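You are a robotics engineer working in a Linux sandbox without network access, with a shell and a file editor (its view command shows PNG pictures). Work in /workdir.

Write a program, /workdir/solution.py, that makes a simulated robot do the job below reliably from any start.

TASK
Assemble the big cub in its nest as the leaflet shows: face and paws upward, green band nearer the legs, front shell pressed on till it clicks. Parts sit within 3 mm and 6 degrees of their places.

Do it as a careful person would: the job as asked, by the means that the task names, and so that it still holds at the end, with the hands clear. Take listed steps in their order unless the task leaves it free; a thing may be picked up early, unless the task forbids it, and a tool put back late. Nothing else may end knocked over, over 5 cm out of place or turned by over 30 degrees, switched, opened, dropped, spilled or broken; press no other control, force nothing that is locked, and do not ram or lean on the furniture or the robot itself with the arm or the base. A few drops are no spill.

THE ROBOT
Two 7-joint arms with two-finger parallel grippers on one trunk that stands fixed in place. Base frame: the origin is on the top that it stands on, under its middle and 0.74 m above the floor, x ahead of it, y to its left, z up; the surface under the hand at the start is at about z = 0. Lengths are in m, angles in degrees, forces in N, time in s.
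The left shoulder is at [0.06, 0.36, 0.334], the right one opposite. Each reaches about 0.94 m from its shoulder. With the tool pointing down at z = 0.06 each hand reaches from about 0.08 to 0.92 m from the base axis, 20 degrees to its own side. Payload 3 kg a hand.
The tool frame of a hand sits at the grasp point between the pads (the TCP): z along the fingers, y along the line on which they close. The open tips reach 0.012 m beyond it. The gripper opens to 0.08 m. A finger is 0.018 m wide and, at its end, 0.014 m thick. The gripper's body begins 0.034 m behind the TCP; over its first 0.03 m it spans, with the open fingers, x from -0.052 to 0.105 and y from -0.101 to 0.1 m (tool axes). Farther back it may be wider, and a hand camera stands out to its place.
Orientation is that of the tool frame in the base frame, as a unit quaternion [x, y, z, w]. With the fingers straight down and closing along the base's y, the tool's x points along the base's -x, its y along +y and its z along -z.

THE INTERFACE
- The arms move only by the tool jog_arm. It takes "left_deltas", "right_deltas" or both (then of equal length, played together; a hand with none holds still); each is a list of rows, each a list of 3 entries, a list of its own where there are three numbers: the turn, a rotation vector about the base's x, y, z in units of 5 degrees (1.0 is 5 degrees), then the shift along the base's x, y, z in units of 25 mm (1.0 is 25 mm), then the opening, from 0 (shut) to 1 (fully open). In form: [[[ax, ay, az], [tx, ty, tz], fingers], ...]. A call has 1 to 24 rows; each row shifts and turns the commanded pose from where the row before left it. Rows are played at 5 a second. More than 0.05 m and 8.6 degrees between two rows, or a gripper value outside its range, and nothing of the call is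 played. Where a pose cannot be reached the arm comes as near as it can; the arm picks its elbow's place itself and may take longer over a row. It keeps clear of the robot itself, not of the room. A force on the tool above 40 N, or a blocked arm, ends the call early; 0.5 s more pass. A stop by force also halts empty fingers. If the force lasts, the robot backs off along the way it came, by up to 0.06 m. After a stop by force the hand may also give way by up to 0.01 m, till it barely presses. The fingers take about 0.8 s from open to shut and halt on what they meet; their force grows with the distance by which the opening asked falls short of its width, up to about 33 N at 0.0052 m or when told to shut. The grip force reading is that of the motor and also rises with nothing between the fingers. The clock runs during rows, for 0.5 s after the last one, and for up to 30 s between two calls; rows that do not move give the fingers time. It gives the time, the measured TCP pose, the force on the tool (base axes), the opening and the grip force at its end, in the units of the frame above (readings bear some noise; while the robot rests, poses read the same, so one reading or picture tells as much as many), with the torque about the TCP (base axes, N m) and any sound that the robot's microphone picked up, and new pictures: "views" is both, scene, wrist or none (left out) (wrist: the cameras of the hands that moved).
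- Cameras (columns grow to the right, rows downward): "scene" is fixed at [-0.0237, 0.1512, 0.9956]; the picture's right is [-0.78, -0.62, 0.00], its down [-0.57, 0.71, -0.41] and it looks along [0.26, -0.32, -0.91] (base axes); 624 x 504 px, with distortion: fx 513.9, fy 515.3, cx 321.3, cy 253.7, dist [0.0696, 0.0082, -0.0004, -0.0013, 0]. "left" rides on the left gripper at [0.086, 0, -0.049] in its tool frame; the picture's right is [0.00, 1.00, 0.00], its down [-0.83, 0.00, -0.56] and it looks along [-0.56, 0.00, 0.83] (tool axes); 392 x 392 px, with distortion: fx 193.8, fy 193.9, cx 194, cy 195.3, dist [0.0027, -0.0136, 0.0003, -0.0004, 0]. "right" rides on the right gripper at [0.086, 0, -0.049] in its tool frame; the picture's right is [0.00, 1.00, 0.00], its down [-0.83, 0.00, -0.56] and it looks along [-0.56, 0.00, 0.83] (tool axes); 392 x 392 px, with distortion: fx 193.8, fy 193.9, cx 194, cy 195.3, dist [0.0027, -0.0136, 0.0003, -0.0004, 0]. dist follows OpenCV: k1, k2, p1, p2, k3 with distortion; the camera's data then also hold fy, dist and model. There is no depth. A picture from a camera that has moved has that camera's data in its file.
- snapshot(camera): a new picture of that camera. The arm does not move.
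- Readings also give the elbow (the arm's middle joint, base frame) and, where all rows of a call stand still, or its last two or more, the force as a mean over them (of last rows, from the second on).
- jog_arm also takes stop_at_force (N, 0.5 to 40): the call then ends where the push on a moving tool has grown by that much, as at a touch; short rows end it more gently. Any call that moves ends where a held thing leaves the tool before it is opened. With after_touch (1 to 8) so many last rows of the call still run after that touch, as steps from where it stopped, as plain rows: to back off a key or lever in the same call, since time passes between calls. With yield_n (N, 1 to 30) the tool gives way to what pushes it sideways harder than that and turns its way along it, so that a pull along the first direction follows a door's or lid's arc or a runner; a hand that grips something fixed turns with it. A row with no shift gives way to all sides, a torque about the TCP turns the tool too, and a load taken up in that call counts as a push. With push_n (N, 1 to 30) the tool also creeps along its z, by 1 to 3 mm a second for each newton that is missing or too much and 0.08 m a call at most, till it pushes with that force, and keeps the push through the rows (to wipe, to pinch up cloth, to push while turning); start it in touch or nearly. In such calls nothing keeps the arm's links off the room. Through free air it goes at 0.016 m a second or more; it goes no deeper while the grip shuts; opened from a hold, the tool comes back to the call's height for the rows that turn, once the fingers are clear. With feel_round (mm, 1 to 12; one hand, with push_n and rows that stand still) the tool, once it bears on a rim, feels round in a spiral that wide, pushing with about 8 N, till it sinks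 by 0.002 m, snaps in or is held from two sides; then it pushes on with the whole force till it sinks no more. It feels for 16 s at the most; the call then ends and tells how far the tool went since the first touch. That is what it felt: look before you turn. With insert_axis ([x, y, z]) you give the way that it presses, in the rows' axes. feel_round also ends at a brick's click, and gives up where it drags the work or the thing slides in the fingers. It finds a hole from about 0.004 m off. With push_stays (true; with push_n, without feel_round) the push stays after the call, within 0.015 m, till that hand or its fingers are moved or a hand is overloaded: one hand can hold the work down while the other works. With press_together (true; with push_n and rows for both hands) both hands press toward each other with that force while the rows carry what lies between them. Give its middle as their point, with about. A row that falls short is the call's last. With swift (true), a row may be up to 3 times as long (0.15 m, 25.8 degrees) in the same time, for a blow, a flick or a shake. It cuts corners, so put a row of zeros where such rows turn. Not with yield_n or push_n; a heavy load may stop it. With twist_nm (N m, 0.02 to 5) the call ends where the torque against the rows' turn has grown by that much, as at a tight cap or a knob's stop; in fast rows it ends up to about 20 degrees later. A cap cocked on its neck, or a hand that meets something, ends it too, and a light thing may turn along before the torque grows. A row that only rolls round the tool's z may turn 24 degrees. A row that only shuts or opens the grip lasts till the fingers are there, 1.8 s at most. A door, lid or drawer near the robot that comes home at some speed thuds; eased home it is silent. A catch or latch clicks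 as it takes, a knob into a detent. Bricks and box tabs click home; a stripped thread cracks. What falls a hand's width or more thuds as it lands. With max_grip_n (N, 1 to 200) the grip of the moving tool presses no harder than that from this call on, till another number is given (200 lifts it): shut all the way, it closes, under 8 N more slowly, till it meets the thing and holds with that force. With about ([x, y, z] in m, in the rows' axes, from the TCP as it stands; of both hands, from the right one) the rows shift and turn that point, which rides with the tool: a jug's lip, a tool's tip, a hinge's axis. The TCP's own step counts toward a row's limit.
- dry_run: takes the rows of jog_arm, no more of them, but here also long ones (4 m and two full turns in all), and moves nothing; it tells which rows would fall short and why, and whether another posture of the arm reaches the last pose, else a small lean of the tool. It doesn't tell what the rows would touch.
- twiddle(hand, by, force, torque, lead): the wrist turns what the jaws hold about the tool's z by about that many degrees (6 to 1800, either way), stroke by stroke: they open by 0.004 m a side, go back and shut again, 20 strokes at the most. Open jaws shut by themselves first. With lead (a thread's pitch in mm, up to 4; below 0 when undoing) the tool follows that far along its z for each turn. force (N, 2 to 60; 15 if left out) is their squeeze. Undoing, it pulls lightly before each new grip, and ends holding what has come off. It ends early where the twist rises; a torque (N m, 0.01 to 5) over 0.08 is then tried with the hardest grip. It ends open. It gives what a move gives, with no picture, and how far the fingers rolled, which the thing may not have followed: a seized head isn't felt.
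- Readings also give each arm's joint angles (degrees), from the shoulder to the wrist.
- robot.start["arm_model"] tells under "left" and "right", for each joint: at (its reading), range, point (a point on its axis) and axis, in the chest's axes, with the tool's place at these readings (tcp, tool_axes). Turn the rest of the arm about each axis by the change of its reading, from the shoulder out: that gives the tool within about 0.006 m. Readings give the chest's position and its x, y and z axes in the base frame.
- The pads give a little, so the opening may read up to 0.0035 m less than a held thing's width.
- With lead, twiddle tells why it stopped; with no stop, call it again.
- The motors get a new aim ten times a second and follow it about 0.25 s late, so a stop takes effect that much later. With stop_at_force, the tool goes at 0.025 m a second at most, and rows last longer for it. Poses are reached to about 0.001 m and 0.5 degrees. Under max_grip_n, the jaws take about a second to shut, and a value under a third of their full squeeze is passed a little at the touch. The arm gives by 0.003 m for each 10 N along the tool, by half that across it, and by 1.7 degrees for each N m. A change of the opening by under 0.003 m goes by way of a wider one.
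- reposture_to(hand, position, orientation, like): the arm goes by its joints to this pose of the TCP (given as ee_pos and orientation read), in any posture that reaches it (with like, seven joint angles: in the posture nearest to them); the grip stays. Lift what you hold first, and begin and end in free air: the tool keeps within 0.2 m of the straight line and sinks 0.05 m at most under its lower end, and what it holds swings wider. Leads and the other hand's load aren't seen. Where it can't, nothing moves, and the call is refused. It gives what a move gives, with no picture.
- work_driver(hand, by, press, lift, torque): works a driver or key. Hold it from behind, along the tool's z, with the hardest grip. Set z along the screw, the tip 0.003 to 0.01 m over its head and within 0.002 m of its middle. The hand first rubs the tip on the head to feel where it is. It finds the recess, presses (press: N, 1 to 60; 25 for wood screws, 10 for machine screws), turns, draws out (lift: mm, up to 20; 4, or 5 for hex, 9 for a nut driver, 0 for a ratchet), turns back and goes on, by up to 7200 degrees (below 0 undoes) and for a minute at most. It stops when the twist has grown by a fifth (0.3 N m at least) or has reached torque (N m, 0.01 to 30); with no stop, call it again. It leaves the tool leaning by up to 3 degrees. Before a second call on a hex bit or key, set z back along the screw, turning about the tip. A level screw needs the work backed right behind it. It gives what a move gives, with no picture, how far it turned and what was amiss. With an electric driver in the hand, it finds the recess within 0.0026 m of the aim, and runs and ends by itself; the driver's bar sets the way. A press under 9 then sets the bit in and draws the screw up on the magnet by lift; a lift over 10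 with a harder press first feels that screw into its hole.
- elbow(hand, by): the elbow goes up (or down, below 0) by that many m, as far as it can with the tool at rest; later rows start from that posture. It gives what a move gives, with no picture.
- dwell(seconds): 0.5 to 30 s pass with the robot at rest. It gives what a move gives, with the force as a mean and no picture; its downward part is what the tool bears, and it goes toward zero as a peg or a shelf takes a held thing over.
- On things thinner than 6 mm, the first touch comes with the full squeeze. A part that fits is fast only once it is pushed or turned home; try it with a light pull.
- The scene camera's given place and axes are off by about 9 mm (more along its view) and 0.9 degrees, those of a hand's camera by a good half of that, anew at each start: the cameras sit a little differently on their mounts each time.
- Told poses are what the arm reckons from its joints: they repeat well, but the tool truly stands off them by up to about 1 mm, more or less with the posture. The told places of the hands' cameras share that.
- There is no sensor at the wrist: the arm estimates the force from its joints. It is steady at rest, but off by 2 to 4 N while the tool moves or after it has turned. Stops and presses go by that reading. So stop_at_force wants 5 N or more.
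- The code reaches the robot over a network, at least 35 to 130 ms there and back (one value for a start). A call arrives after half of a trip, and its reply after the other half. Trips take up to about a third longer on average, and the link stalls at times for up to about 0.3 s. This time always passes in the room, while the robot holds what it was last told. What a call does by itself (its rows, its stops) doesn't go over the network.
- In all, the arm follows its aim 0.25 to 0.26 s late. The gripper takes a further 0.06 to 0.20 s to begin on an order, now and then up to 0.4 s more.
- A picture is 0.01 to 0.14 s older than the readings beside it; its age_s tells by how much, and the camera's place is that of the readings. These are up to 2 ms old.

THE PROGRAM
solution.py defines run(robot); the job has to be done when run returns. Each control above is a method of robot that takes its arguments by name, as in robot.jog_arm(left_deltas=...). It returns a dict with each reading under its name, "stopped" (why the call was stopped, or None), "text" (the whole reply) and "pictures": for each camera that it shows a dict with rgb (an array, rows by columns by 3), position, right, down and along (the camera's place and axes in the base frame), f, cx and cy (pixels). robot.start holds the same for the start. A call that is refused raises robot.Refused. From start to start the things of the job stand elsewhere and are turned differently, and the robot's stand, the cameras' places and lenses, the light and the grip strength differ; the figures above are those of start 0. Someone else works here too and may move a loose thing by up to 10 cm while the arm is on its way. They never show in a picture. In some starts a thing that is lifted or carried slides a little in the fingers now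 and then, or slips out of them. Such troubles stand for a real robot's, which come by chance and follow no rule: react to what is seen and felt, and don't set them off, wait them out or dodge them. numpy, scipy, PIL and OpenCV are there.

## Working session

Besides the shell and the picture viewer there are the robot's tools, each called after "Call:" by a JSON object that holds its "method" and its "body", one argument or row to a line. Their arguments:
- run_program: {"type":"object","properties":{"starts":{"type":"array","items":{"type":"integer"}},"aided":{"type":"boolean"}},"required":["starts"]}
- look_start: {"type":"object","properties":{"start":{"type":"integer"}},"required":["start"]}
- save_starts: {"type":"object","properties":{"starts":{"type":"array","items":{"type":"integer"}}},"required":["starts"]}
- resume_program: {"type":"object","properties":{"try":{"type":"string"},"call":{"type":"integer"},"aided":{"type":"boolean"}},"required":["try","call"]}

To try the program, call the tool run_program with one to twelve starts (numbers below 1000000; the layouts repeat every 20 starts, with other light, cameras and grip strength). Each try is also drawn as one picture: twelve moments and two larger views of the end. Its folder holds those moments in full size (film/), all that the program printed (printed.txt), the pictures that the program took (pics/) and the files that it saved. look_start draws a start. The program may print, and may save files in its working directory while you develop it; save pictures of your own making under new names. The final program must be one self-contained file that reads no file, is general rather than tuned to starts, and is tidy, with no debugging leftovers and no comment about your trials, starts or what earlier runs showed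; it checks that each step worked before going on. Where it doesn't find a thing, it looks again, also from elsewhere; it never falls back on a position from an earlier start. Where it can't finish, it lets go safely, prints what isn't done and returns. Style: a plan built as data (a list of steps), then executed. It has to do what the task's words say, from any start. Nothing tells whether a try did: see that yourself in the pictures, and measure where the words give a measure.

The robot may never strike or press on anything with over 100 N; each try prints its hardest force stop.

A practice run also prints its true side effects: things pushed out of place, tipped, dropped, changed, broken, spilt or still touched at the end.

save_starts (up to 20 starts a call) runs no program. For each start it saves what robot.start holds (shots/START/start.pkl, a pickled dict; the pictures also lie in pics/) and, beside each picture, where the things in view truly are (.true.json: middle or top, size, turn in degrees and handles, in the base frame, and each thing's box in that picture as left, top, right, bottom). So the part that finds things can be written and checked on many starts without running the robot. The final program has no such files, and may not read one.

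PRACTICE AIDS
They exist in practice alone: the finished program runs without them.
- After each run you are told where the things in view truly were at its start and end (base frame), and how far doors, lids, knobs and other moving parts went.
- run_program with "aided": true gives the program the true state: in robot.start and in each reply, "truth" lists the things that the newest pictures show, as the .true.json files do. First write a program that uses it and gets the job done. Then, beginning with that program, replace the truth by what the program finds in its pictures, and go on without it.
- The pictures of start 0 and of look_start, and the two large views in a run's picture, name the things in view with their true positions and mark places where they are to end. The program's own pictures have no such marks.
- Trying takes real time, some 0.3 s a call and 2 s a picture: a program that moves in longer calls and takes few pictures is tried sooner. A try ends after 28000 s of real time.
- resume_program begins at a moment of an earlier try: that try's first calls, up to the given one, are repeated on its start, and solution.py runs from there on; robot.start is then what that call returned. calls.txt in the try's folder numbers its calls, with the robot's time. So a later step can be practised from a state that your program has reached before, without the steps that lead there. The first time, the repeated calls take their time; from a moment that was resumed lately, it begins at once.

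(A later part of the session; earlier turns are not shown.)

```bash
cd /workdir && cat dev/shapes.py dev/room.py
```

```text
from geo import *


# ---------------------------------------------------------------- the cub's parts and its nest
# A part's frame lies on what it rests on. That of a limb or the head is under its eyelet, x towards its body;
# those of the shells and the nest are in their middle, x towards the head.

NEST_TOP = 18.0
POCKET_FLOOR = 10.0
NEST_BOX = (-0.072, -0.075, -1), (0.092, 0.075, NEST_TOP * MM)
LEAFLET_LEAN = 32.0
SHELL_FLOOR, SHELL_RIM, POST_TOP = 13.5, 21.1, 27.0
POSTS = {"head": (19, 0, 0), "left arm": (9, 13.5, 70), "right arm": (9, -13.5, -70),
         "left leg": (-15.6, 9.5, 150), "right leg": (-15.6, -9.5, -150)}  # x, y and the way the part points


def eyelet(height):
    low, high = height - 3.5, height + 3.5
    rings = [oval(0, 0, z, r) for r, z in ((2.9, low), (5.45, low), (5.45, high), (2.9, high), (2.9, low))]
    return [loft(rings, [CREAM, CREAM, CREAM, BORE]), box(4, 18, -3.35, 3.35, low, high, CREAM)]


def arm_shape():
    body = np.array([30.2, 0, 8.6, 17.8, 8.4, 8.8, 2.6, 2.85])
    return Shape(eyelet(9.1) + [blob(body), spot(body, 39.7, 0, 16, 3.75, 3.35, TAN)])


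def leg_shape():
    body = np.array([29.75, 0, 8.9, 17.3, 9.85, 9.1, 2.7, 2.95])
    foot = np.array([40.6, 0, 16.7, 7.6, 8.9, 10.1, 2.35, 2.5])
    toes = [spot(foot, 42.2, y, z, a, b, TAN) for y, z, a, b in ((0, 26, 1.65, 1.45), (4.1, 25, 1.4, 1.2),
                                                                 (-4.1, 25, 1.4, 1.2))]
    return Shape(eyelet(8.9) + [blob(body), blob(foot), spot(foot, 48, 0, 15, 6, 6, TAN, 90)] + toes)


def head_shape():
    pieces = eyelet(9.2) + [blob(np.array([33.15, 0, 14.4, 20.15, 23.6, 16.6, 2.18, 2.21]), n=18),
                            blob(np.array([28, 0, 28, 6.5, 8.5, 5]), n=8),
                            blob(np.array([29.8, 0, 34.5, 1.9, 2.75, 1.5]), BROWN, 6)]
    for side in (-1, 1):
        ear = np.array([49.45, 17.8 * side, 15.3, 7.4, 7.45, 4.5])
        pieces += [blob(ear, n=10), spot(ear, 53.1, 20.3 * side, 20.3, 4.35, 4.45, TAN),
                   blob(np.array([38.1, 9.15 * side, 29.6, 2.1, 2.1, 1.2]), BROWN, 6)]
    points, faces, paint = blob(np.array([6.6, 0, 0, 4.4, 4.95, 3.7]), PURPLE, 6)
    pieces += [(apply(shift(49, 0, 27.8) @ turn("y", 37.5) @ turn("z", 72 * k), points), faces, paint)
               for k in range(5)]
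    return Shape(pieces + [blob(np.array([49, 0, 27.8, 3, 3, 2]), PURPLE, 4)])


def front_shape():
    a, b = 28.85, 24.85
    band = np.arccos(np.array([14.03, 1.9]) / a)
    cuts = -a * np.cos(np.r_[np.linspace(0, band[0], 10), np.linspace(*band, 4)[1:-1], np.linspace(band[1], np.pi, 18)])
    rings = []
    for x in cuts:
        y = b * np.sqrt(max(1 - (x / a) ** 2, 0)) * np.cos(np.linspace(0, np.pi, 25))
        z = 4.5 + 12.75 * np.maximum(1 - np.hypot(x / a, y / b) ** 2.45, 0) ** (1 / 2.6)
        rings.append(np.c_[np.full(27, x), np.r_[y, y[-1], y[0]], np.r_[z, 0, 0]])
    paint = np.full((len(cuts) - 1, 27), CREAM)
    paint[9:12, :25] = paint[9:12, 26] = GREEN
    return Shape([loft(rings, paint)])


def back_shape():
    a, b = 28.62, 24.7
    pieces = [loft([oval(0, 0, z, a * k, b * k, n=48) for k, z in (
        (0, 0), (0.81, 0), (0.895, 2), (0.967, 4.5), (1.008, 8), (1, SHELL_FLOOR), (0, SHELL_FLOOR))], CREAM)]
    for first, last in ((12, 54), (76, 134), (158, 202), (226, 284), (306, 348)):
        t = np.radians(np.linspace(first, last, 10))
        rings = np.stack([np.c_[(a - inset) * np.cos(t), (b - inset) * np.sin(t), z + 0 * t] for inset, z in (
            (0, SHELL_FLOOR), (0, SHELL_RIM), (2.05, SHELL_RIM), (2.05, SHELL_FLOOR))], 1)
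        ends = [np.tile(rings[k].mean(0), (1, 4, 1)) for k in (0, -1)]
        paint = np.full((11, 4), CREAM)
        paint[1:-1, 1] = RIM
        pieces.append(loft(np.concatenate([ends[0], rings, ends[1]]), paint))
    return Shape(pieces + [loft([oval(x, y, z, r, n=12) for r, z in (
        (2.6, SHELL_FLOOR), (2.6, POST_TOP - 2), (1.5, POST_TOP), (0, POST_TOP))], CREAM) for x, y, _ in POSTS.values()])


MARKS = [(53, 0, 20.8, 24.75, 0)] + [(x, y * side, a, b, yaw * side) for x, y, a, b, yaw in (
    (19.72, 43.23, 17.27, 9.87, 70), (-43.43, 25.29, 17.27, 11.35, 150), (68.38, 17.85, 7.86, 7.86, 0)) for side in (1, -1)]


def nest_shape():
    corners = [oval(x, y, 0, 8, n=48)[12 * k:12 * k + 12] for k, (x, y) in enumerate(
        ((84, 67), (-64, 67), (-64, -67), (84, -67)))]
    foot = np.concatenate(corners)
    pocket = [oval(0, 0, z, a, b, n=48) for z, a, b in ((NEST_TOP, 31, 27), (NEST_TOP - 2, 29.6, 25.6), (POCKET_FLOOR, 28, 24), (POCKET_FLOOR, 0, 0))]
    return Shape([loft([foot, foot + (0, 0, NEST_TOP)] + pocket, PLATE)]
                 + [box(-13, 13, 75 * side, 98 * side, 0, 7, OTHER) for side in (1, -1)]
                 + [loft([oval(x, y, NEST_TOP + 0.1, a * k, b * k, yaw, n=48) for k in (0, 1)], MARK)
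                    for x, y, a, b, yaw in MARKS])


def finger_shape(opening):
    """Generous outlines of the fingers and the palm in the tool frame, for what they may hide."""
    gap = opening / MM / 2
    return Shape([box(-11, 11, side * (gap - 1), side * (gap + 17), -13, 14, OTHER) for side in (1, -1)]
                 + [box(-13, 13, side * (gap + 2), side * (gap + 32), -45, -5, OTHER) for side in (1, -1)]
                 + [box(-35, 35, -60, 60, -60, -34, OTHER)])


NEST = nest_shape()
LEAFLET = Shape([box(0, 5, -220, 220, -10, 330, OTHER)])


class Kind:
    """A kind of part, with lengths given in mm.

    bulk is its middle, girth the range of its half width in a picture, and holds are the ways to grip it:
    the point between the pads, the turn of the line on which they close, the width there, and a cost."""

    def __init__(self, name, shape, bulk, girth, holds):
        self.name, self.shape, self.bulk, self.girth = name, shape, np.array(bulk) * MM, np.array(girth) * MM
        self.holds = [(flat(x * MM, 0, yaw, z * MM), width * MM, cost) for x, z, yaw, width, cost in holds]
        self.rests = [np.eye(4)]


BACK = Kind("back shell", back_shape(), (0, 0, 12), (14, 40), [(-2, 23.5, 0, 49.8, 0), (0, 23.5, 90, 57.7, 60)])
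FRONT = Kind("front shell", front_shape(), (0, 0, 8), (14, 40), [(-3, 13.5, 0, 49.7, 0), (0, 13.5, 90, 57.7, 60)])
HEAD = Kind("head", head_shape(), (33, 0, 14.5), (13, 40), [(33, 19, 0, 47.2, 0)])
LEG = Kind("leg", leg_shape(), (31, 0, 10), (0, 17), [(30, 14.5, 0, 19.7, 0), (36, 14.5, 0, 19.7, 40)])
ARM = Kind("arm", arm_shape(), (30, 0, 8.7), (0, 17), [(30, 14.5, 0, 16.8, 0), (35, 14.5, 0, 16.8, 40)])
KINDS = {kind.name: kind for kind in (BACK, FRONT, HEAD, LEG, ARM)}
from kin import *
from shapes import *


class Trouble(Exception):
    """Something did not go as it should; the step may be tried again."""


class Room:
    """What the arms must keep off: the table, boxes (pose, low corner, high corner) and clouds of points."""

    def __init__(self):
        self.boxes = {"side wall": (np.eye(4), (-1, 0.56, -1), (2, 2, 2)),
                      "other work": (np.eye(4), (-1, -2, -1), (2, -0.45, 0.1)),
                      "parts not seen yet": (np.eye(4), (-1, -2, -1), (2, 2, 0.05))}
        self.clouds = {}
        self.set_leaflet(shift(0.29), 2.0)

    def set_leaflet(self, place, half_width):
        """The leaflet, by the middle of its lower edge, and what stands behind and beside it."""
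        edge = place[0, 3]
        self.boxes.update({"leaflet": (place @ turn("y", LEAFLET_LEAN), (0, -half_width, 0), (0.1, half_width, 0.315)),
                           "other leaflet": (shift(edge - 0.02) @ turn("y", LEAFLET_LEAN), (0, -2, 0), (0.3, -0.36, 0.315)),
                           "shelves": (np.eye(4), (edge + 0.13, -2, 0.34), (2, 2, 2)),
                           "back wall": (np.eye(4), (edge + 0.23, -2, -1), (2, 2, 2))})

    def survey(self, without=()):
        """A function that tells, for sets of balls, how near each set comes to anything but the named things."""
        boxes = [(inv(m), low, high) for name, (m, low, high) in self.boxes.items() if name not in without]
        clouds = [cloud for name, cloud in self.clouds.items() if name not in without]
        tree = cKDTree(np.concatenate(clouds + [[(0, 0, -1)]]))

        def gap(centres, radii):
            gaps = np.minimum.reduce([centres[..., 2]] + [box_gap(apply(m, centres), *size) for m, *size in boxes])
            low = centres[..., 2] - radii < tree.maxes[2] + 0.02
            gaps[low] = np.minimum(gaps[low], tree.query(centres[low], distance_upper_bound=0.08)[0])
            return (gaps - radii).min(-1)
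        return gap


LEVERS = np.radians([0.55, 0.55, 0.4, 0.45, 0.25, 0.25, 0.11])  # how far a degree of each joint moves the hand


def between(a, b, step):
    count = int(np.abs(b - a) @ LEVERS / step) + 2
    return np.linspace(a, b, count)


def find_route(linkage, slack, start, goal, keep_low, rng):
    """Postures that lead from start to goal by straight, clear moves of the joints."""
    ends = np.array([start, goal])
    tools, least = linkage.tool(ends), np.minimum(slack(ends) - 0.001, 0)
    mixes = np.repeat([0, 0.25, 0.5, 0.75, 1], 6)
    seeds = start + mixes[:, None] * (goal - start)
    targets = linkage.tool(seeds)
    upright = np.array([flat(m[0, 3], m[1, 3], yaw_of(m @ DOWN)) @ DOWN for m in targets])
    targets[6:-6] = upright[6:-6]
    targets[:, 2, 3] = np.interp(mixes, (0, 1), tools[:, 2, 3]) + np.tile([0.0, 0.02, 0.04, 0.08, 0.16, 0.28], 5)
    nodes, verdicts = ends, {}
    for count in (60, 200, 400, 0):
        found, reached = linkage.solve(targets, seeds, 15)
        found = found[reached]
        nodes = np.concatenate([nodes, found[slack(found) > 0]]) if len(found) else nodes
        lengths = (np.abs(nodes[:, None] - nodes) / ([1] * 6 + [2])).max(2) + 0.1 * np.abs(nodes[:, None] - nodes).sum(2)
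        heights = linkage.tool(nodes)[:, 2, 3]
        costs = (lengths + 15) * (1 + (heights[:, None] + heights) * (10 if keep_low else 0.5))
        for _ in range(150):
            for (i, j), clear in verdicts.items():
                costs[i, j] = costs[j, i] = costs[i, j] if clear else 0
            before = dijkstra(costs, indices=0, return_predecessors=True)[1]
            if before[1] < 0:
                break
            path = [1]
            while path[0] != 0:
                path.insert(0, before[path[0]])
            for i, j in zip(path, path[1:]):
                if (i, j) not in verdicts:
                    line = between(nodes[i], nodes[j], 0.012)
                    away = np.abs(line[:, None] - ends) @ LEVERS
                    allowed = (least * np.clip(1.5 - away / 0.06, 0, 1)).min(1)
                    verdicts[i, j] = verdicts[j, i] = bool((slack(line[2::5]) >= allowed[2::5]).all()
                                                           if len(line) > 9 else True) and (slack(line) >= allowed).all()
                if not verdicts[i, j]:
                    break
            else:
                return nodes[path]
        seeds = start + rng.uniform(0, 1, (count, 1)) * (goal - start) + rng.normal(0, count ** 0.5 * 2, (count, 7))
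        seeds = np.clip(seeds, *linkage.limits.T)
        targets = np.array([flat(np.clip(m[0, 3], 0.05, 0.35), m[1, 3], yaw_of(m @ DOWN), rng.uniform(0.08, 0.5)) @ DOWN
                            for m in linkage.tool(seeds)]) if count else None
    raise Trouble("found no clear route for the arm")
```

```bash
cd /workdir && cat dev/hands.py dev/see.py
```

```text
from room import *


# ---------------------------------------------------------------- the hands

def white_balance(rgb):
    """Gains that give the table its usual colour."""
    gains = np.ones(3)
    for _ in range(2):
        r, g, b = np.moveaxis(rgb * gains, 2, 0)
        table = (b > 1.25 * r) & (g > 30)
        gains = COLOURS[TABLE] / np.median(rgb[table], 0) if table.any() else gains
    return gains.astype(np.float32)


class Look(Picture):
    """A picture from a hand's camera, with what the hand itself hides in it."""

    def __init__(self, data, hand):
        super().__init__(data)
        self.hand, self.tool = hand, self.told @ inv(MOUNT)
        self.fingers = [(finger_shape(hand.read("opening")), self.tool)]
        if hand.balance is None:
            hand.balance = white_balance(self.rgb)
        self.rgb *= hand.balance

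    @property
    def eye(self):
        return self.told @ self.hand.correction

    def read_at(self, image, points):
        """An image's values where points of the room show in it; 0 beyond its border."""
        pixels = np.rint(self.project(apply(inv(self.eye), points))).astype(int)
        x, y = np.moveaxis(np.clip(pixels, -1, self.size) + 1, -1, 0)
        return np.pad(image, 1)[y, x]

    def point_at(self, pixel, height):
        ray = self.eye[:3, :3] @ self.rays(pixel)
        return self.eye[:3, 3] + ray * (height - self.eye[2, 3]) / min(ray[2], -1e-3)

    def paints(self, items=()):
        """The colour that each pixel has if only the fingers and these shapes are on the table."""
        items = [(shape, inv(self.eye) @ place) for shape, place in [*items, *self.fingers]]
        return Drawing(self, items, (np.zeros(2), self.size - 1), 1).paint


class Hand:
    """One arm: where it is, where it may go, and its moves."""

    CLEAR = 0.008  # the room that a moving hand leaves round itself

    def __init__(self, robot, side, readings, room):
        self.robot, self.side, self.readings, self.room = robot, side, readings, room
        self.linkage = Linkage(robot.start, side)
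        self.other = None
        self.aim, self.opening = self.tool, FULL_OPENING  # as last ordered
        self.correction = np.eye(4)  # from the camera's told pose to its true one
        self.balance = None
        self.heard = ""  # in the last call
        self.load = np.zeros((0, 3))  # points of what it holds, in the tool frame
        self.rng = np.random.default_rng(0)
        self.home = shift(0.3, 0.36 if side == "left" else -0.36, 0.5) @ DOWN
        self.home_posture = self.linkage.solve(self.home, [0, -55, 0, 140, 0, 95, 0])[0][0]

    def read(self, name):
        return np.array(self.readings[f"{self.side}_{name}"])

    @property
    def tool(self):
        return pose(Rotation.from_quat(self.read("orientation")).as_matrix(), self.read("ee_pos"))

    @property
    def posture(self):
        return self.read("joint angles")

    def call(self, control, **arguments):
        try:
            reply = getattr(self.robot, control)(**arguments)
        except self.robot.Refused as refusal:
            raise Trouble(f"the robot refused {control}: {refusal}") from refusal
        self.readings.update(reply)
        self.heard = str(reply.get("heard", ""))
        return reply

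    def look(self):
        return Look(self.call("snapshot", camera=self.side)["pictures"][self.side], self)

    # -- where it may go

    def tool_slack(self, gap, tools, opening, load, margin):
        """How much more room than they need the hand, the fingers and the load have at these tool poses."""
        fingers = np.concatenate([FINGER_BALLS * (1, side, 1, 1) + (0, side * opening / 2, 0, 0) for side in (1, -1)])
        small = np.concatenate([fingers, np.c_[load, 0 * load[:, 0]]])
        centres, palm = apply(tools, small[:, :3]), apply(tools, HAND_BALLS[:, :3])
        feet = [hand.linkage for hand in (self, self.other)]
        feet = [np.concatenate([getattr(k, what)[k.link == 0] for k in feet]) for what in ("balls", "radii")]
        whole, radii = np.concatenate([centres, palm], 1), np.r_[small[:, 3], HAND_BALLS[:, 3]]
        return np.minimum.reduce([gap(centres, small[:, 3]) - margin, gap(palm, HAND_BALLS[:, 3]) - 0.005,
                                  (mast_gap(whole) - radii).min(1), ball_gaps(whole, radii, *feet) - 0.005])

    def arm_slack(self, gap, postures, other_posture):
        """The same for the arm's links, and the tool's poses."""
        tools, balls = self.linkage.body(postures)
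        links = (self.linkage.link >= 2) & (self.linkage.link < 7)
        other = self.other.linkage
        return np.minimum(gap(balls[:, links], self.linkage.radii[links]) - 0.012,
                          self.linkage.own_gap(balls, other.body(other_posture)[1][0], other.radii)), tools

    def follow(self, gap, chains, seeds):
        """For chains of tool poses, each begun near its seed: the first posture, its cost and the least slack."""
        kin, cost, least, first = self.linkage, 0, 1, None
        for k in range(chains.shape[1]):
            found, reached = kin.solve(chains[:, k], seeds, 12 if k else 25)
            slack = np.where(reached, self.arm_slack(gap, found, self.other.home_posture)[0], -1)
            spare = np.minimum(found - kin.limits[:, 0], kin.limits[:, 1] - found)
            own = 1500 * np.maximum(0.045 - slack, 0) + 2 * np.maximum((10, 10, 10, 6, 10, 10, 12) - spare, 0).sum(1)
            own += np.maximum(np.abs(found - seeds).max(1) - 20, 0) if k else 0
            cost, least = cost + own / chains.shape[1], np.minimum(least, slack)
            seeds, first = found, found if first is None else first
        return first, cost + 0.2 * np.abs(first[:, [2, 4]]).sum(1) + 0.01 * np.abs(first - self.posture).sum(1), least

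    def postures_for(self, chains):
        """For each chain of tool poses the best posture to begin it in, and its cost (infinite where none will do)."""
        chains, tries, kin, gap = np.array(chains), 24, self.linkage, self.room.survey()
        reach = chains[:, 0, :2, 3] - kin.pivots[0, :2]
        seeds = np.tile([0.0, 10, 0, 150, 0, 25, 0], (len(chains), tries, 1))
        seeds[..., 2] = np.r_[0, 0, self.rng.uniform(-80, 80, tries - 2)]
        seeds[..., 0] = np.degrees(np.arctan2(reach[:, 1:], reach[:, :1])) * kin.axes[0, 2] - seeds[..., 2]
        seeds[..., 4] = np.r_[[0] * 14, self.rng.uniform(-160, 160, tries - 14)]
        seeds[..., 6] = np.tile([-130, 40], tries // 2)
        rows = np.arange(len(chains))[:, None]
        for scatter in (20, 8, 0):
            first, cost, least = self.follow(gap, np.repeat(chains, tries, 0), seeds.reshape(-1, 7))
            first, cost = first.reshape(-1, tries, 7), (cost + 1000 * (least <= 0)).reshape(-1, tries)
            best = np.argsort(cost, 1)[:, :4]
            seeds = np.tile(first[rows, best], (1, tries // 4, 1))
            seeds[:, 4:] += self.rng.normal(0, scatter, seeds[:, 4:].shape)
        return seeds[:, 0], np.where(cost.min(1) < 1000, cost.min(1), np.inf)

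    # -- moves

    def travel(self, aim, posture):
        """Goes through free air, by a planned route, to a tool pose in the given posture."""
        gap = self.room.survey()

        def slack(postures):
            links, tools = self.arm_slack(gap, postures, self.other.posture)
            return np.minimum(links - 0.02, self.tool_slack(gap, tools, float(self.read("opening")), self.load, self.CLEAR))

        route = find_route(self.linkage, slack, self.posture, posture, len(self.load) > 0, self.rng)
        stops = [stop for a, b in zip(route, route[1:]) for stop in np.linspace(
            a, b, int((np.abs(b - a) / ([45] * 6 + [200])).max()) + 2)[1:]]
        for stop, tool in zip(stops, [*self.linkage.tool(stops)[:-1], aim]):
            reply = self.call("reposture_to", hand=self.side, position=tool[:3, 3].tolist(), like=stop.tolist(),
                              orientation=Rotation.from_matrix(tool[:3, :3]).as_quat().tolist())
            self.aim = self.tool if reply["stopped"] else tool
            if reply["stopped"] or np.abs(self.posture - stop).max() > 12:
                raise Trouble(f"the {self.side} arm left its route: {reply['stopped']}")

    def go(self, aims, extra_costs=0):
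        """Travels to the cheapest of some tool poses that it can get to."""
        aims, gap = np.array(aims), self.room.survey()
        free = self.tool_slack(gap, aims, self.opening, self.load, self.CLEAR) > 0
        if free.any():
            postures, costs = self.postures_for(aims[free, None])
            costs = costs + np.broadcast_to(extra_costs, free.shape)[free]
            for best in np.argsort(costs)[:min(3, np.isfinite(costs).sum())]:
                try:
                    return self.travel(aims[free][best], postures[best])
                except Trouble as trouble:
                    print(trouble)
        raise Trouble(f"the {self.side} hand could not get where it should")

    @property
    def parked(self):
        return np.linalg.norm(self.tool[:3, 3] - self.home[:3, 3]) < 0.07

    def park(self):
        if not self.parked:
            self.go([shift(x, 0, z) @ self.home for x, z in ((0, 0), (-0.02, 0.04), (0.03, -0.04))], (0, 50, 50))

    def gaze(self, eye, target, opening=0.0):
        """A picture taken from one point towards another."""
        along = np.subtract(target, eye) / np.linalg.norm(np.subtract(target, eye))
        right = np.cross((1, 0, 0), along)
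        right /= np.linalg.norm(right)
        camera = pose(np.stack([right, np.cross(along, right), along], 1), eye)
        rolls = np.array([0, 25, -25, 55, -55, 90, -90, 135, -135, 180])
        self.other.park()
        if opening != self.opening:
            self.glide(opening=opening)
        self.go([camera @ turn("z", roll) @ inv(MOUNT) for roll in rolls], 0.5 * np.abs(rolls))
        self.glide()
        return self.look()

    def rows(self, aim, step):
        offset = aim[:3, 3] - self.aim[:3, 3]
        spin = Rotation.from_matrix(aim[:3, :3] @ self.aim[:3, :3].T).as_rotvec(degrees=True)
        count = min(int(max(np.linalg.norm(offset) / step, np.linalg.norm(spin) / 6)) + 1, 20)
        return [[(spin / 5 / count).tolist(), (offset / 0.025 / count).tolist(), self.opening / FULL_OPENING]] * count

    def glide(self, aim=None, opening=None, step=0.015, rest=0, **options):
        """A short straight move, then some rows at rest. Tells why it was stopped, if it was."""
        aim = self.aim if aim is None else aim
        self.opening = self.opening if opening is None else float(min(opening, FULL_OPENING))
        rows = self.rows(aim, step) + self.rows(self.aim, step) * rest
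        stopped = self.call("jog_arm", **{f"{self.side}_deltas": rows}, views="none", **options)["stopped"]
        self.aim = self.tool if stopped else aim
        return stopped

    def reaches(self, aim):
        reply = self.call("dry_run", **{f"{self.side}_deltas": self.rows(aim, 0.015)})
        return "fall short" not in reply["text"]
from hands import *


# ---------------------------------------------------------------- fitting shapes to pictures

TRUST = np.ones((OTHER + 1, OTHER + 1))  # how much an edge between two colours counts
for pair, trust in (((BORE, TABLE), 0), ((BORE, PLATE), 0), ((BORE, MARK), 0), ((PLATE, TABLE), 0), ((CREAM, MARK), 0),
                    ((RIM, MARK), 0), ((RIM, CREAM), 0.3), ((PURPLE, CREAM), 0.3), ((PURPLE, TABLE), 0.3)):
    TRUST[pair] = TRUST[pair[::-1]] = trust
JITTER = np.diag([0.15 * MM] * 3 + [0.0007] * 3 + [0.08]) ** 2  # of one picture: shift, turn and bloom (pixels)


def spreads(along, across, up, roll, pitch, yaw):
    """How far a guess may be off in its own frame, given in mm and degrees."""
    return np.r_[np.array([along, across, up]) * MM, np.radians([roll, pitch, yaw])]


def compare(look, shape, place, others, reach):
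    """Normal equations for the twist, in the camera's frame, that lays a shape's outline on the picture's edges.

    Also gives how much of the outline is to be seen and how much of it lies on an edge, in pixels."""
    view = inv(look.eye)
    items = [(s, view @ m) for s, m in [(shape, place), *others, *look.fingers]]
    edge = Drawing(look, items, look.window(apply(items[0][1], shape.points), 8), 3).outline([0], 1.5)
    trust = TRUST[edge["inner"], edge["outer"]]
    if not trust.any():
        return np.zeros((6, 6)), np.zeros(6), np.zeros(2)
    at, inner, outer, normal = (edge[k][trust > 0] for k in ("place", "inner", "outer", "normal"))
    offset, strength = find_edges(look, look.project(at), normal, inner, outer, reach)
    bloom = np.sign(COLOURS[inner].sum(1) - COLOURS[outer].sum(1))
    normal = normal * look.focal
    slope = np.c_[normal, -(normal * at[:, :2]).sum(1) / at[:, 2]] / at[:, 2:]
    jacobian, error, trust = np.c_[slope, np.cross(at, slope), bloom], offset - 0.12 * bloom, trust[trust > 0]
    weight = trust * np.clip(strength / 15, 0, 1) / (1 + (error / (0.2 * reach)) ** 2) / 0.36
    normals = jacobian.T @ (jacobian * weight[:, None])
    soften = np.linalg.inv(np.eye(7) + normals @ JITTER)
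    return ((soften @ normals)[:6, :6], (soften @ jacobian.T @ (weight * error))[:6],
            np.array([trust.sum(), trust @ ((np.abs(error) < 0.8) & (strength > 4))]))


class Fit:
    """The pose in which a shape best explains a picture. The spread is taken about a frame of the shape."""

    def __init__(self, look, shape, guess, spread, others=(), reach=3.0, about=np.eye(4)):
        scaled = carried(inv(about)) / np.asarray(spread)[:, None]
        self.place, prior = guess, scaled.T @ scaled
        for reach in np.geomspace(reach, 1.5, int(2.5 + 2.5 * np.log(reach))):
            normals, pull, counts = compare(look, shape, self.place, others, reach)
            carry = carried(inv(look.eye) @ self.place)
            pull = carry.T @ pull - prior @ untwist(inv(guess) @ self.place)
            self.place = self.place @ twist(np.linalg.solve(prior + carry.T @ normals @ carry, pull))
        self.seen, self.match = counts[0], counts[1] / (counts[0] + 10)


def calibrate(hand, sightings):
    """From pictures of the nest, each with the pose fitted to it: how the hand's camera truly sits, and the nest."""
    views = [(look, inv(look.eye) @ place, *compare(look, NEST, place, (), 1.5)[:2])
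             for look, place in sightings]
    prior = np.diag(np.r_[spreads(5, 5, 12, 0.7, 0.7, 0.7), spreads(50, 50, 0.01, 0.01, 0.01, 20)] ** -2.0)
    guess = nest = level(sightings[-1][1])
    for _ in range(4):
        normals, pull = prior.copy(), -prior @ np.r_[untwist(hand.correction), untwist(inv(guess) @ nest)]
        for look, fitted, a, b in views:
            expected = inv(look.eye) @ nest
            carry = np.c_[-np.eye(6), carried(expected)]
            normals += carry.T @ a @ carry
            pull += carry.T @ (b + a @ untwist(fitted @ inv(expected)))
        step = np.linalg.solve(normals, pull)
        hand.correction, nest = hand.correction @ twist(step[:6]), nest @ twist(step[6:])
    return nest
```

```bash
cd /workdir && cat dev/find.py dev/dbg.py dev/off.py dev/sheet.py
```

```text
from see import *


# ---------------------------------------------------------------- finding things in pictures

def ramp(values, low, high):
    return np.clip((values - low) / (high - low), 0, 1)


def widen(image, pixels):
    return cv2.dilate(image.astype(np.float32), np.ones((2 * pixels + 1,) * 2))


def hues(look):
    """For each pixel: how warm, how green and how bright it is."""
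    r, g, b = np.moveaxis(np.maximum(cv2.GaussianBlur(look.rgb, (0, 0), 0.6), 0) + 3, 2, 0)
    return (r - b) / (r + b), (2 * g - r - b) / (2 * g + r + b), (r + g + b) / 3


def find_leaflet(looks):
    """The middle of the leaflet's lower edge, as a pose; None if there is no such edge."""
    maps = []
    for look in looks:
        warm, _, bright = hues(look)
        paper = ramp(warm, -0.15, -0.05) * ramp(bright, 70, 100)
        maps.append((paper - ramp(warm, -0.12, -0.2)) * (look.paints() == TABLE))
    along, up = np.linspace(-0.2, 0.2, 21), np.linspace(0.01, 0.12, 6)
    best, grids = np.array([0.42, 0.03, 0]), ((0.2, 0.3, 24), (0.02, 0.03, 3))
    for span, margins in zip(grids, ((0.012,), (0.003, 0.006))):
        pairs = [[(0, y, m * side) for y in along] + [(0, e * (0.21 - m * side), z) for e in (1, -1) for z in up]
                 for side in (1, -1) for m in margins]
        points = apply(turn("y", LEAFLET_LEAN), np.concatenate(pairs))
        tries = best + np.mgrid[-1:1:41j, -1:1:31j, -1:1:13j].reshape(3, -1).T * span
        seen = apply(np.array([turn("z", yaw) for yaw in tries[:13, 2]]), points) + (tries[::13] * (1, 1, 0))[:, None, None]
        score = sum(look.read_at(m, seen.reshape(-1, 3)).reshape(len(tries), 2, -1).mean(2) @ (1, -1)
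                    for look, m in zip(looks, maps))
        best = tries[score.argmax()]
    return flat(*best) if score.max() > 0.25 * len(looks) else None


def find_nest(look):
    """The nest as one picture shows it, by the marks on its top; None if it doesn't."""
    cell, half = 0.003, 150
    grid = np.dstack([*(np.mgrid[-half:half, -half:half] * cell), np.full((2 * half, 2 * half), NEST_TOP * MM)])
    plate = np.mgrid[-24:31, -25:26].transpose(1, 2, 0) * cell / MM
    marks = np.any([np.linalg.norm((plate - (x, y)) @ turn("z", yaw)[:2, :2] / (a, b), axis=2) < 1
                    for x, y, a, b, yaw in MARKS], 0)
    pattern = np.where(marks, 1 / marks.sum(), -1 / (~marks).sum()).astype(np.float32)
    warm, _, bright = hues(look)
    light = ((2 * ramp(bright, 90, 150) - 1) * ramp(warm, -0.2, -0.1) * (look.paints() == TABLE)).astype(np.float32)
    tries = []
    for yaw in range(0, 360, 6):
        frame = flat(0.25, 0, yaw)
        score = cv2.matchTemplate(look.read_at(light, apply(frame, grid)), pattern, cv2.TM_CCORR)
        i, j = np.unravel_index(score.argmax(), score.shape)
        tries.append((score[i, j], frame @ shift((i - half + 24) * cell, (j - half + 25) * cell)))
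    guess = max(tries, key=lambda t: t[0])[1]
    fit = Fit(look, NEST, guess, spreads(15, 15, 20, 1, 1, 5), reach=12)
    return fit.place if fit.match > 0.75 else None


# What each colour shows: a part, green, purple and tan.
SIGNS = np.zeros((OTHER + 1, 4), np.float32)
SIGNS[[CREAM, RIM, TAN, BROWN, GREEN, PURPLE], 0] = SIGNS[GREEN, 1] = SIGNS[PURPLE, 2] = SIGNS[TAN, 3] = 1


class Part:
    """A part where it was last seen; its doubt is the size of a pixel there."""

    def __init__(self, kind, place, doubt=0.0):
        self.kind, self.place, self.doubt = kind, place, doubt

    @property
    def bulk(self):
        return apply(self.place, self.kind.bulk)

    @property
    def item(self):
        return self.kind.shape, self.place


class Finder:
    """Finds the loose parts in a picture. Known are the shapes and poses of what else may show in it."""

    def __init__(self, look, known, floor_at):
        self.look, self.known, self.floor_at = look, known, floor_at
        warm, green, bright = hues(look)
        paints = look.paints(known)
        cream = ramp(cv2.GaussianBlur(warm, (0, 0), 0.8), 0.055, 0.085) * ramp(bright, 40, 70)
        glare = widen(cream, 10) * ramp(bright, 100, 130) * (1 - widen(paints == MARK, 3))
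        colours = [ramp(green, 0.07, 0.13) * ramp(bright, 20, 35), ramp(-green, 0.05, 0.13) * ramp(bright, 25, 45)]
        part = np.maximum.reduce([np.maximum(widen(cream, 1), glare) * ramp(warm, -0.13, 0.02), *colours])
        part = cv2.morphologyEx(part, cv2.MORPH_CLOSE, np.ones((3, 3)), iterations=2)
        self.signs = np.dstack([part, *colours, ramp(warm, 0.16, 0.25) * part]).astype(np.float32)
        self.open = np.isin(paints, (TABLE, PLATE, MARK))
        self.bare = ((warm < -0.17) & (green < 0.1) & (paints == TABLE)) | (np.isin(paints, (PLATE, MARK)) & (part < 0.2))

    def parts(self):
        look, found = self.look, []
        left = ((self.signs[..., 0] > 0.5) & self.open).astype(np.uint8)
        rays = look.rays(np.dstack(np.indices(left.shape)[::-1])) @ look.eye[:3, :3].T
        depth = (look.eye[2, 3] - 0.012) / np.maximum(-rays[..., 2], 1e-3)
        spots, size = look.eye[:3, 3] + rays * depth[..., None], depth / look.focal[0]
        left[(np.linalg.norm(rays, axis=2) > -2.5 * rays[..., 2]) | (np.abs(spots[..., 1]) > 0.55)] = 0
        for _ in range(60):
            girth = cv2.distanceTransform(left, cv2.DIST_L2, 5) * size
            y, x = (int(k) for k in np.unravel_index(girth.argmax(), girth.shape))
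            if girth[y, x] < 0.0055:
                break
            around = cv2.circle(0 * left, (x, y), int((girth[y, x] + 0.012) / size[y, x]), 1, 2) > 0
            part = self.identify((x, y), girth[y, x]) if self.bare[around].mean() > 0.3 else None
            cv2.circle(left, (x, y), int((girth[y, x] + 0.004) / size[y, x]), 0, -1)
            if part is not None:
                found.append(part)
                covered = look.paints([part.item]) != TABLE
                self.open &= ~covered
                left[widen(covered, 2) > 0] = 0
        return found

    def identify(self, pixel, girth):
        """The part, and its pose, that best explains the patch round a pixel; None if none does."""
        look = self.look
        floor = self.floor_at(look.point_at(pixel, 0.03))
        spot = look.point_at(pixel, floor + 0.012)
        size = apply(inv(look.eye), spot)[2] / look.focal[0]
        slide = int(0.008 / size) + 1
        gains = np.pad((2 * self.signs - 1) * self.open[..., None], [(slide, slide)] * 2 + [(0, 0)])
        tries = []
        for kind in KINDS.values():
            for rest in kind.rests if kind.girth[0] < girth < kind.girth[1] else ():
                rest = shift(*-apply(rest, kind.bulk)[:2]) @ rest
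                turned = [self.overlay(gains, slide, Part(kind, flat(*spot[:2], yaw, floor) @ rest, size))
                          for yaw in range(0, 360, 15)]
                best = max(range(24), key=lambda k: turned[k][0])
                tries += [turned[k % 24] for k in ((best, best + 12) if kind is BACK else (best,))]
        scores = [(self.refine(part), part) for score, part in tries if score > 0.75 * max(t[0] for t in tries)]
        score, part = max(scores, key=lambda t: t[0], default=(0, None))
        return part if score > 0 else None

    def signs_of(self, part, scale):
        shape, view = part.kind.shape, inv(self.look.eye) @ part.place
        drawing = Drawing(self.look, [(shape, view)], self.look.window(apply(view, shape.sketch), 4), scale)
        return drawing.origin.astype(int), SIGNS[drawing.paint]

    def overlay(self, gains, slide, part):
        """Slides a part to where it fits the colours best, and tells how well it does."""
        (x, y), signs = self.signs_of(part, 1)
        score = cv2.matchTemplate(gains[y:y + signs.shape[0] + 2 * slide, x:x + signs.shape[1] + 2 * slide], signs,
                                  cv2.TM_CCORR)
        dy, dx = np.unravel_index(score.argmax(), score.shape)
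        pixel = self.look.project(apply(inv(self.look.eye), part.bulk)) + (dx - slide, dy - slide)
        part.place = shift(*self.look.point_at(pixel, part.bulk[2]) - part.bulk) @ part.place
        return score.max(), part

    def refine(self, part):
        """Lays a part's outline on the edges, and tells how much it then explains; 0 if it doesn't fit."""
        about = pose(part.place[:3, :3].T, part.kind.bulk)
        fit = Fit(self.look, part.kind.shape, part.place, spreads(4, 4, 0.5, 2, 2, 10), self.known,
                  np.clip(0.004 / part.doubt, 2.5, 8), about)
        part.place = fit.place
        (x, y), signs = self.signs_of(part, 2)
        signs = cv2.GaussianBlur(signs, (0, 0), 1.4)[::2, ::2]
        window = np.s_[y:y + signs.shape[0], x:x + signs.shape[1]]
        shown = signs * self.open[window][..., None]
        score = ((2 * self.signs[window] - signs) * shown).sum((0, 1)) @ (1, 2, 2, 1)
        whole = shown[..., 0].sum() / (signs[..., 0].sum() + 1e-6)
        part.doubt /= (whole * fit.match) ** 2 + 1e-6
        good = score > 0.7 * (signs * shown).sum() and fit.match > 0.55 and whole > 0.7
        return score * (0.5 + fit.match) * good
import pickle,builtins,time,traceback,sys
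np.set_printoptions(suppress=True,linewidth=170)
def fmt(X): return f"{(X[:3,3]*1000).round(1)} {Rotation.from_matrix(X[:3,:3]).as_euler('ZYX',degrees=True).round(1)}"
OUT=None; LOG=[]; CUR={}; SUMMARY=[]
def dbg(*a):
    builtins.print(f"{CUR['job'].hands['left'].readings['time']:6.1f} c{CUR.get('n',0)}",*a,file=OUT,flush=True)
def print(*a,**k):
    dbg('##',*a); SUMMARY.append(' '.join(map(str,a))[:110])
def _wrap(cls,name,before=None,after=None):
    f=getattr(cls,name)
    def g(self,*a,**k):
        if before: before(self,*a,**k)
        r=f(self,*a,**k)
        if after: after(self,r,*a,**k)
        return r
    g.__name__=f.__name__; setattr(cls,name,g)
def _caller(): 
    return [f.name for f in traceback.extract_stack() if f.name not in('g','_caller','<lambda>','_fit','_look','_call')]
def _look(h,k):
    j=CUR['job']; p=dict(h.readings['pictures'][h.side])
    p.update(tag='/'.join(_caller()[-2:]),side=h.side,opening=float(h.read('opening')),H=h.correction.copy(),truth=h.readings.get('truth'),nest=j.nest,leaflet=j.leaflet,
      fitted={n:x.place for n,x in j.fitted.items()},held=(j.held.kind.name,j.grasp.frame) if j.held else None,loose=[(x.kind.name,x.place) for x in j.loose],call=CUR.get('n',0))
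    LOG.append(p); k.number=len(LOG)-1; dbg('look',len(LOG)-1,p['tag'],h.side)
    if p['truth'] and j.held:
        dbg('   truth',[(t['centre'],t['yaw'],t['tilt']) for t in p['truth'] if j.held.kind.name in t['name'] and np.linalg.norm(np.array(t['centre'])-h.tool[:3,3])<0.06])
def _fit(f,r,look,shape,guess,*a,**k):
    who=_caller()[-1]
    if who!='refine': dbg('   fit',who,([n for n,x in KINDS.items() if x.shape is shape]+['nest'])[0],fmt(f.place),'moved',fmt(inv(guess)@f.place),f'm {f.match:.2f} seen {f.seen:.0f}')
def _call(h,r,control,**k):
    CUR['n']=CUR.get('n',0)+1
    if control!='snapshot': dbg('      ',control[:3],h.side[0],_caller()[-2],fmt(h.tool@DOWN),'F',h.read('ft_force'),'op',h.read('opening'),h.posture.round().astype(int) if control[0]=='r' else '',r.get('stopped') or '',r.get('heard') or '')
    if r.get('heard') and r['heard']!='snap': SUMMARY.append('heard '+str(r['heard']))
_wrap(Hand,'look',after=_look); _wrap(Fit,'__init__',after=_fit); _wrap(Hand,'call',after=_call)
_wrap(Job,'__init__',after=lambda j,r,robot:CUR.update(job=j))
_wrap(Job,'notice',after=lambda j,r,look:dbg('   notice',getattr(look,'number',0),[(p.kind.name,fmt(p.place),round(p.doubt*1000,1)) for p in r],'missing',[k.name for k in j.missing()]))
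_wrap(Job,'choose',after=lambda j,r,name:dbg('=== choose',name,fmt(r[0].place),r[1].key,round(r[1].cost),r[1].opening))
_wrap(Job,'gauge',after=lambda j,r,*a,**k:dbg('   grasp',fmt(j.grasp.frame@DOWN)))
_wrap(Job,'calibrate_camera',after=lambda j,r,side:dbg('=== cal',side,fmt(j.hands[side].correction),'nest',fmt(j.nest)))
_run=run
def run(robot):
    global OUT
    OUT=open('out.txt','w'); t=time.process_time()
    try: _run(robot)
    except Exception: builtins.print(traceback.format_exc()[-900:])
    finally: pickle.dump(LOG,open('log.pkl','wb'))
    j=CUR['job']
    for n,p in j.fitted.items(): dbg('final',n,fmt(inv(j.nest@IN_POCKET@SEATS[n][1])@p.place))
    builtins.print(' | '.join(SUMMARY)[-900:],f'cpu {time.process_time()-t:.0f}')
# offline helpers
from find import *
import pickle,glob,time
np.set_printoptions(suppress=True,linewidth=170)
def fmt(X): return f"{(X[:3,3]*1000).round(1)} {Rotation.from_matrix(X[:3,:3]).as_euler('ZYX',degrees=True).round(1)}"
class FH:
    def __init__(s): s.correction=np.eye(4); s.balance=None; s.op=0
    def read(s,n): return s.op
def looks(f,hands=None):
    hands=hands or {'left':FH(),'right':FH()}; out=[]
    for p in pickle.load(open(f,'rb')):
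        h=hands[p['side']]; h.op=p['opening']
        if 'H' in p: h.correction=p['H']
        k=Look(p,h); k.p=p; out.append(k)
    return out
TR=pickle.load(open('/workdir/dev/truth.pkl','rb'))
OFFS={'arm':0.0212,'leg':0.0212,'head':0.025,'back shell':0,'front shell':0}
def true_parts(things):
    out=[]
    for t in things:
        kind=t['name'].replace('big cub ','')
        if kind in OFFS: out.append((kind,flat(*t['centre'][:2],t['yaw']+90)@shift(-OFFS[kind]),t))
    return out
def nearest(part,things):
    tp=true_parts(things); d=[np.linalg.norm(apply(m,KINDS[k].bulk)[:2]-part.bulk[:2]) for k,m,_ in tp]; i=int(np.argmin(d))
    return tp[i][0],d[i],wrap(yaw_of(part.place)-yaw_of(tp[i][1]))
import pickle,cv2,numpy as np
def proj(p,X):
    X=np.atleast_2d(X)-p['position']
    c=np.stack([X@p['right'],X@p['down'],X@p['along']],-1)
    return np.stack([p['cx']+p['f']*c[:,0]/c[:,2],p['cy']+p['fy']*c[:,1]/c[:,2]],-1),c[:,2]
def crop(p,X,r,size=390):
    (uv,),(z,)=proj(p,X); h=r*p['f']/z
    s=size/(2*h)
    M=np.array([[-s,0,size/2+s*uv[0]],[0,-s,size/2+s*uv[1]]])
    return cv2.warpAffine(p['rgb'][:,:,::-1].copy(),M,(size,size),flags=cv2.INTER_CUBIC)
def sheet(ims,n,fn):
    ims=list(ims)
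    while len(ims)%n: ims.append(np.zeros_like(ims[0]))
    cv2.imwrite(fn,np.vstack([np.hstack(ims[i:i+n]) for i in range(0,len(ims),n)]))
```

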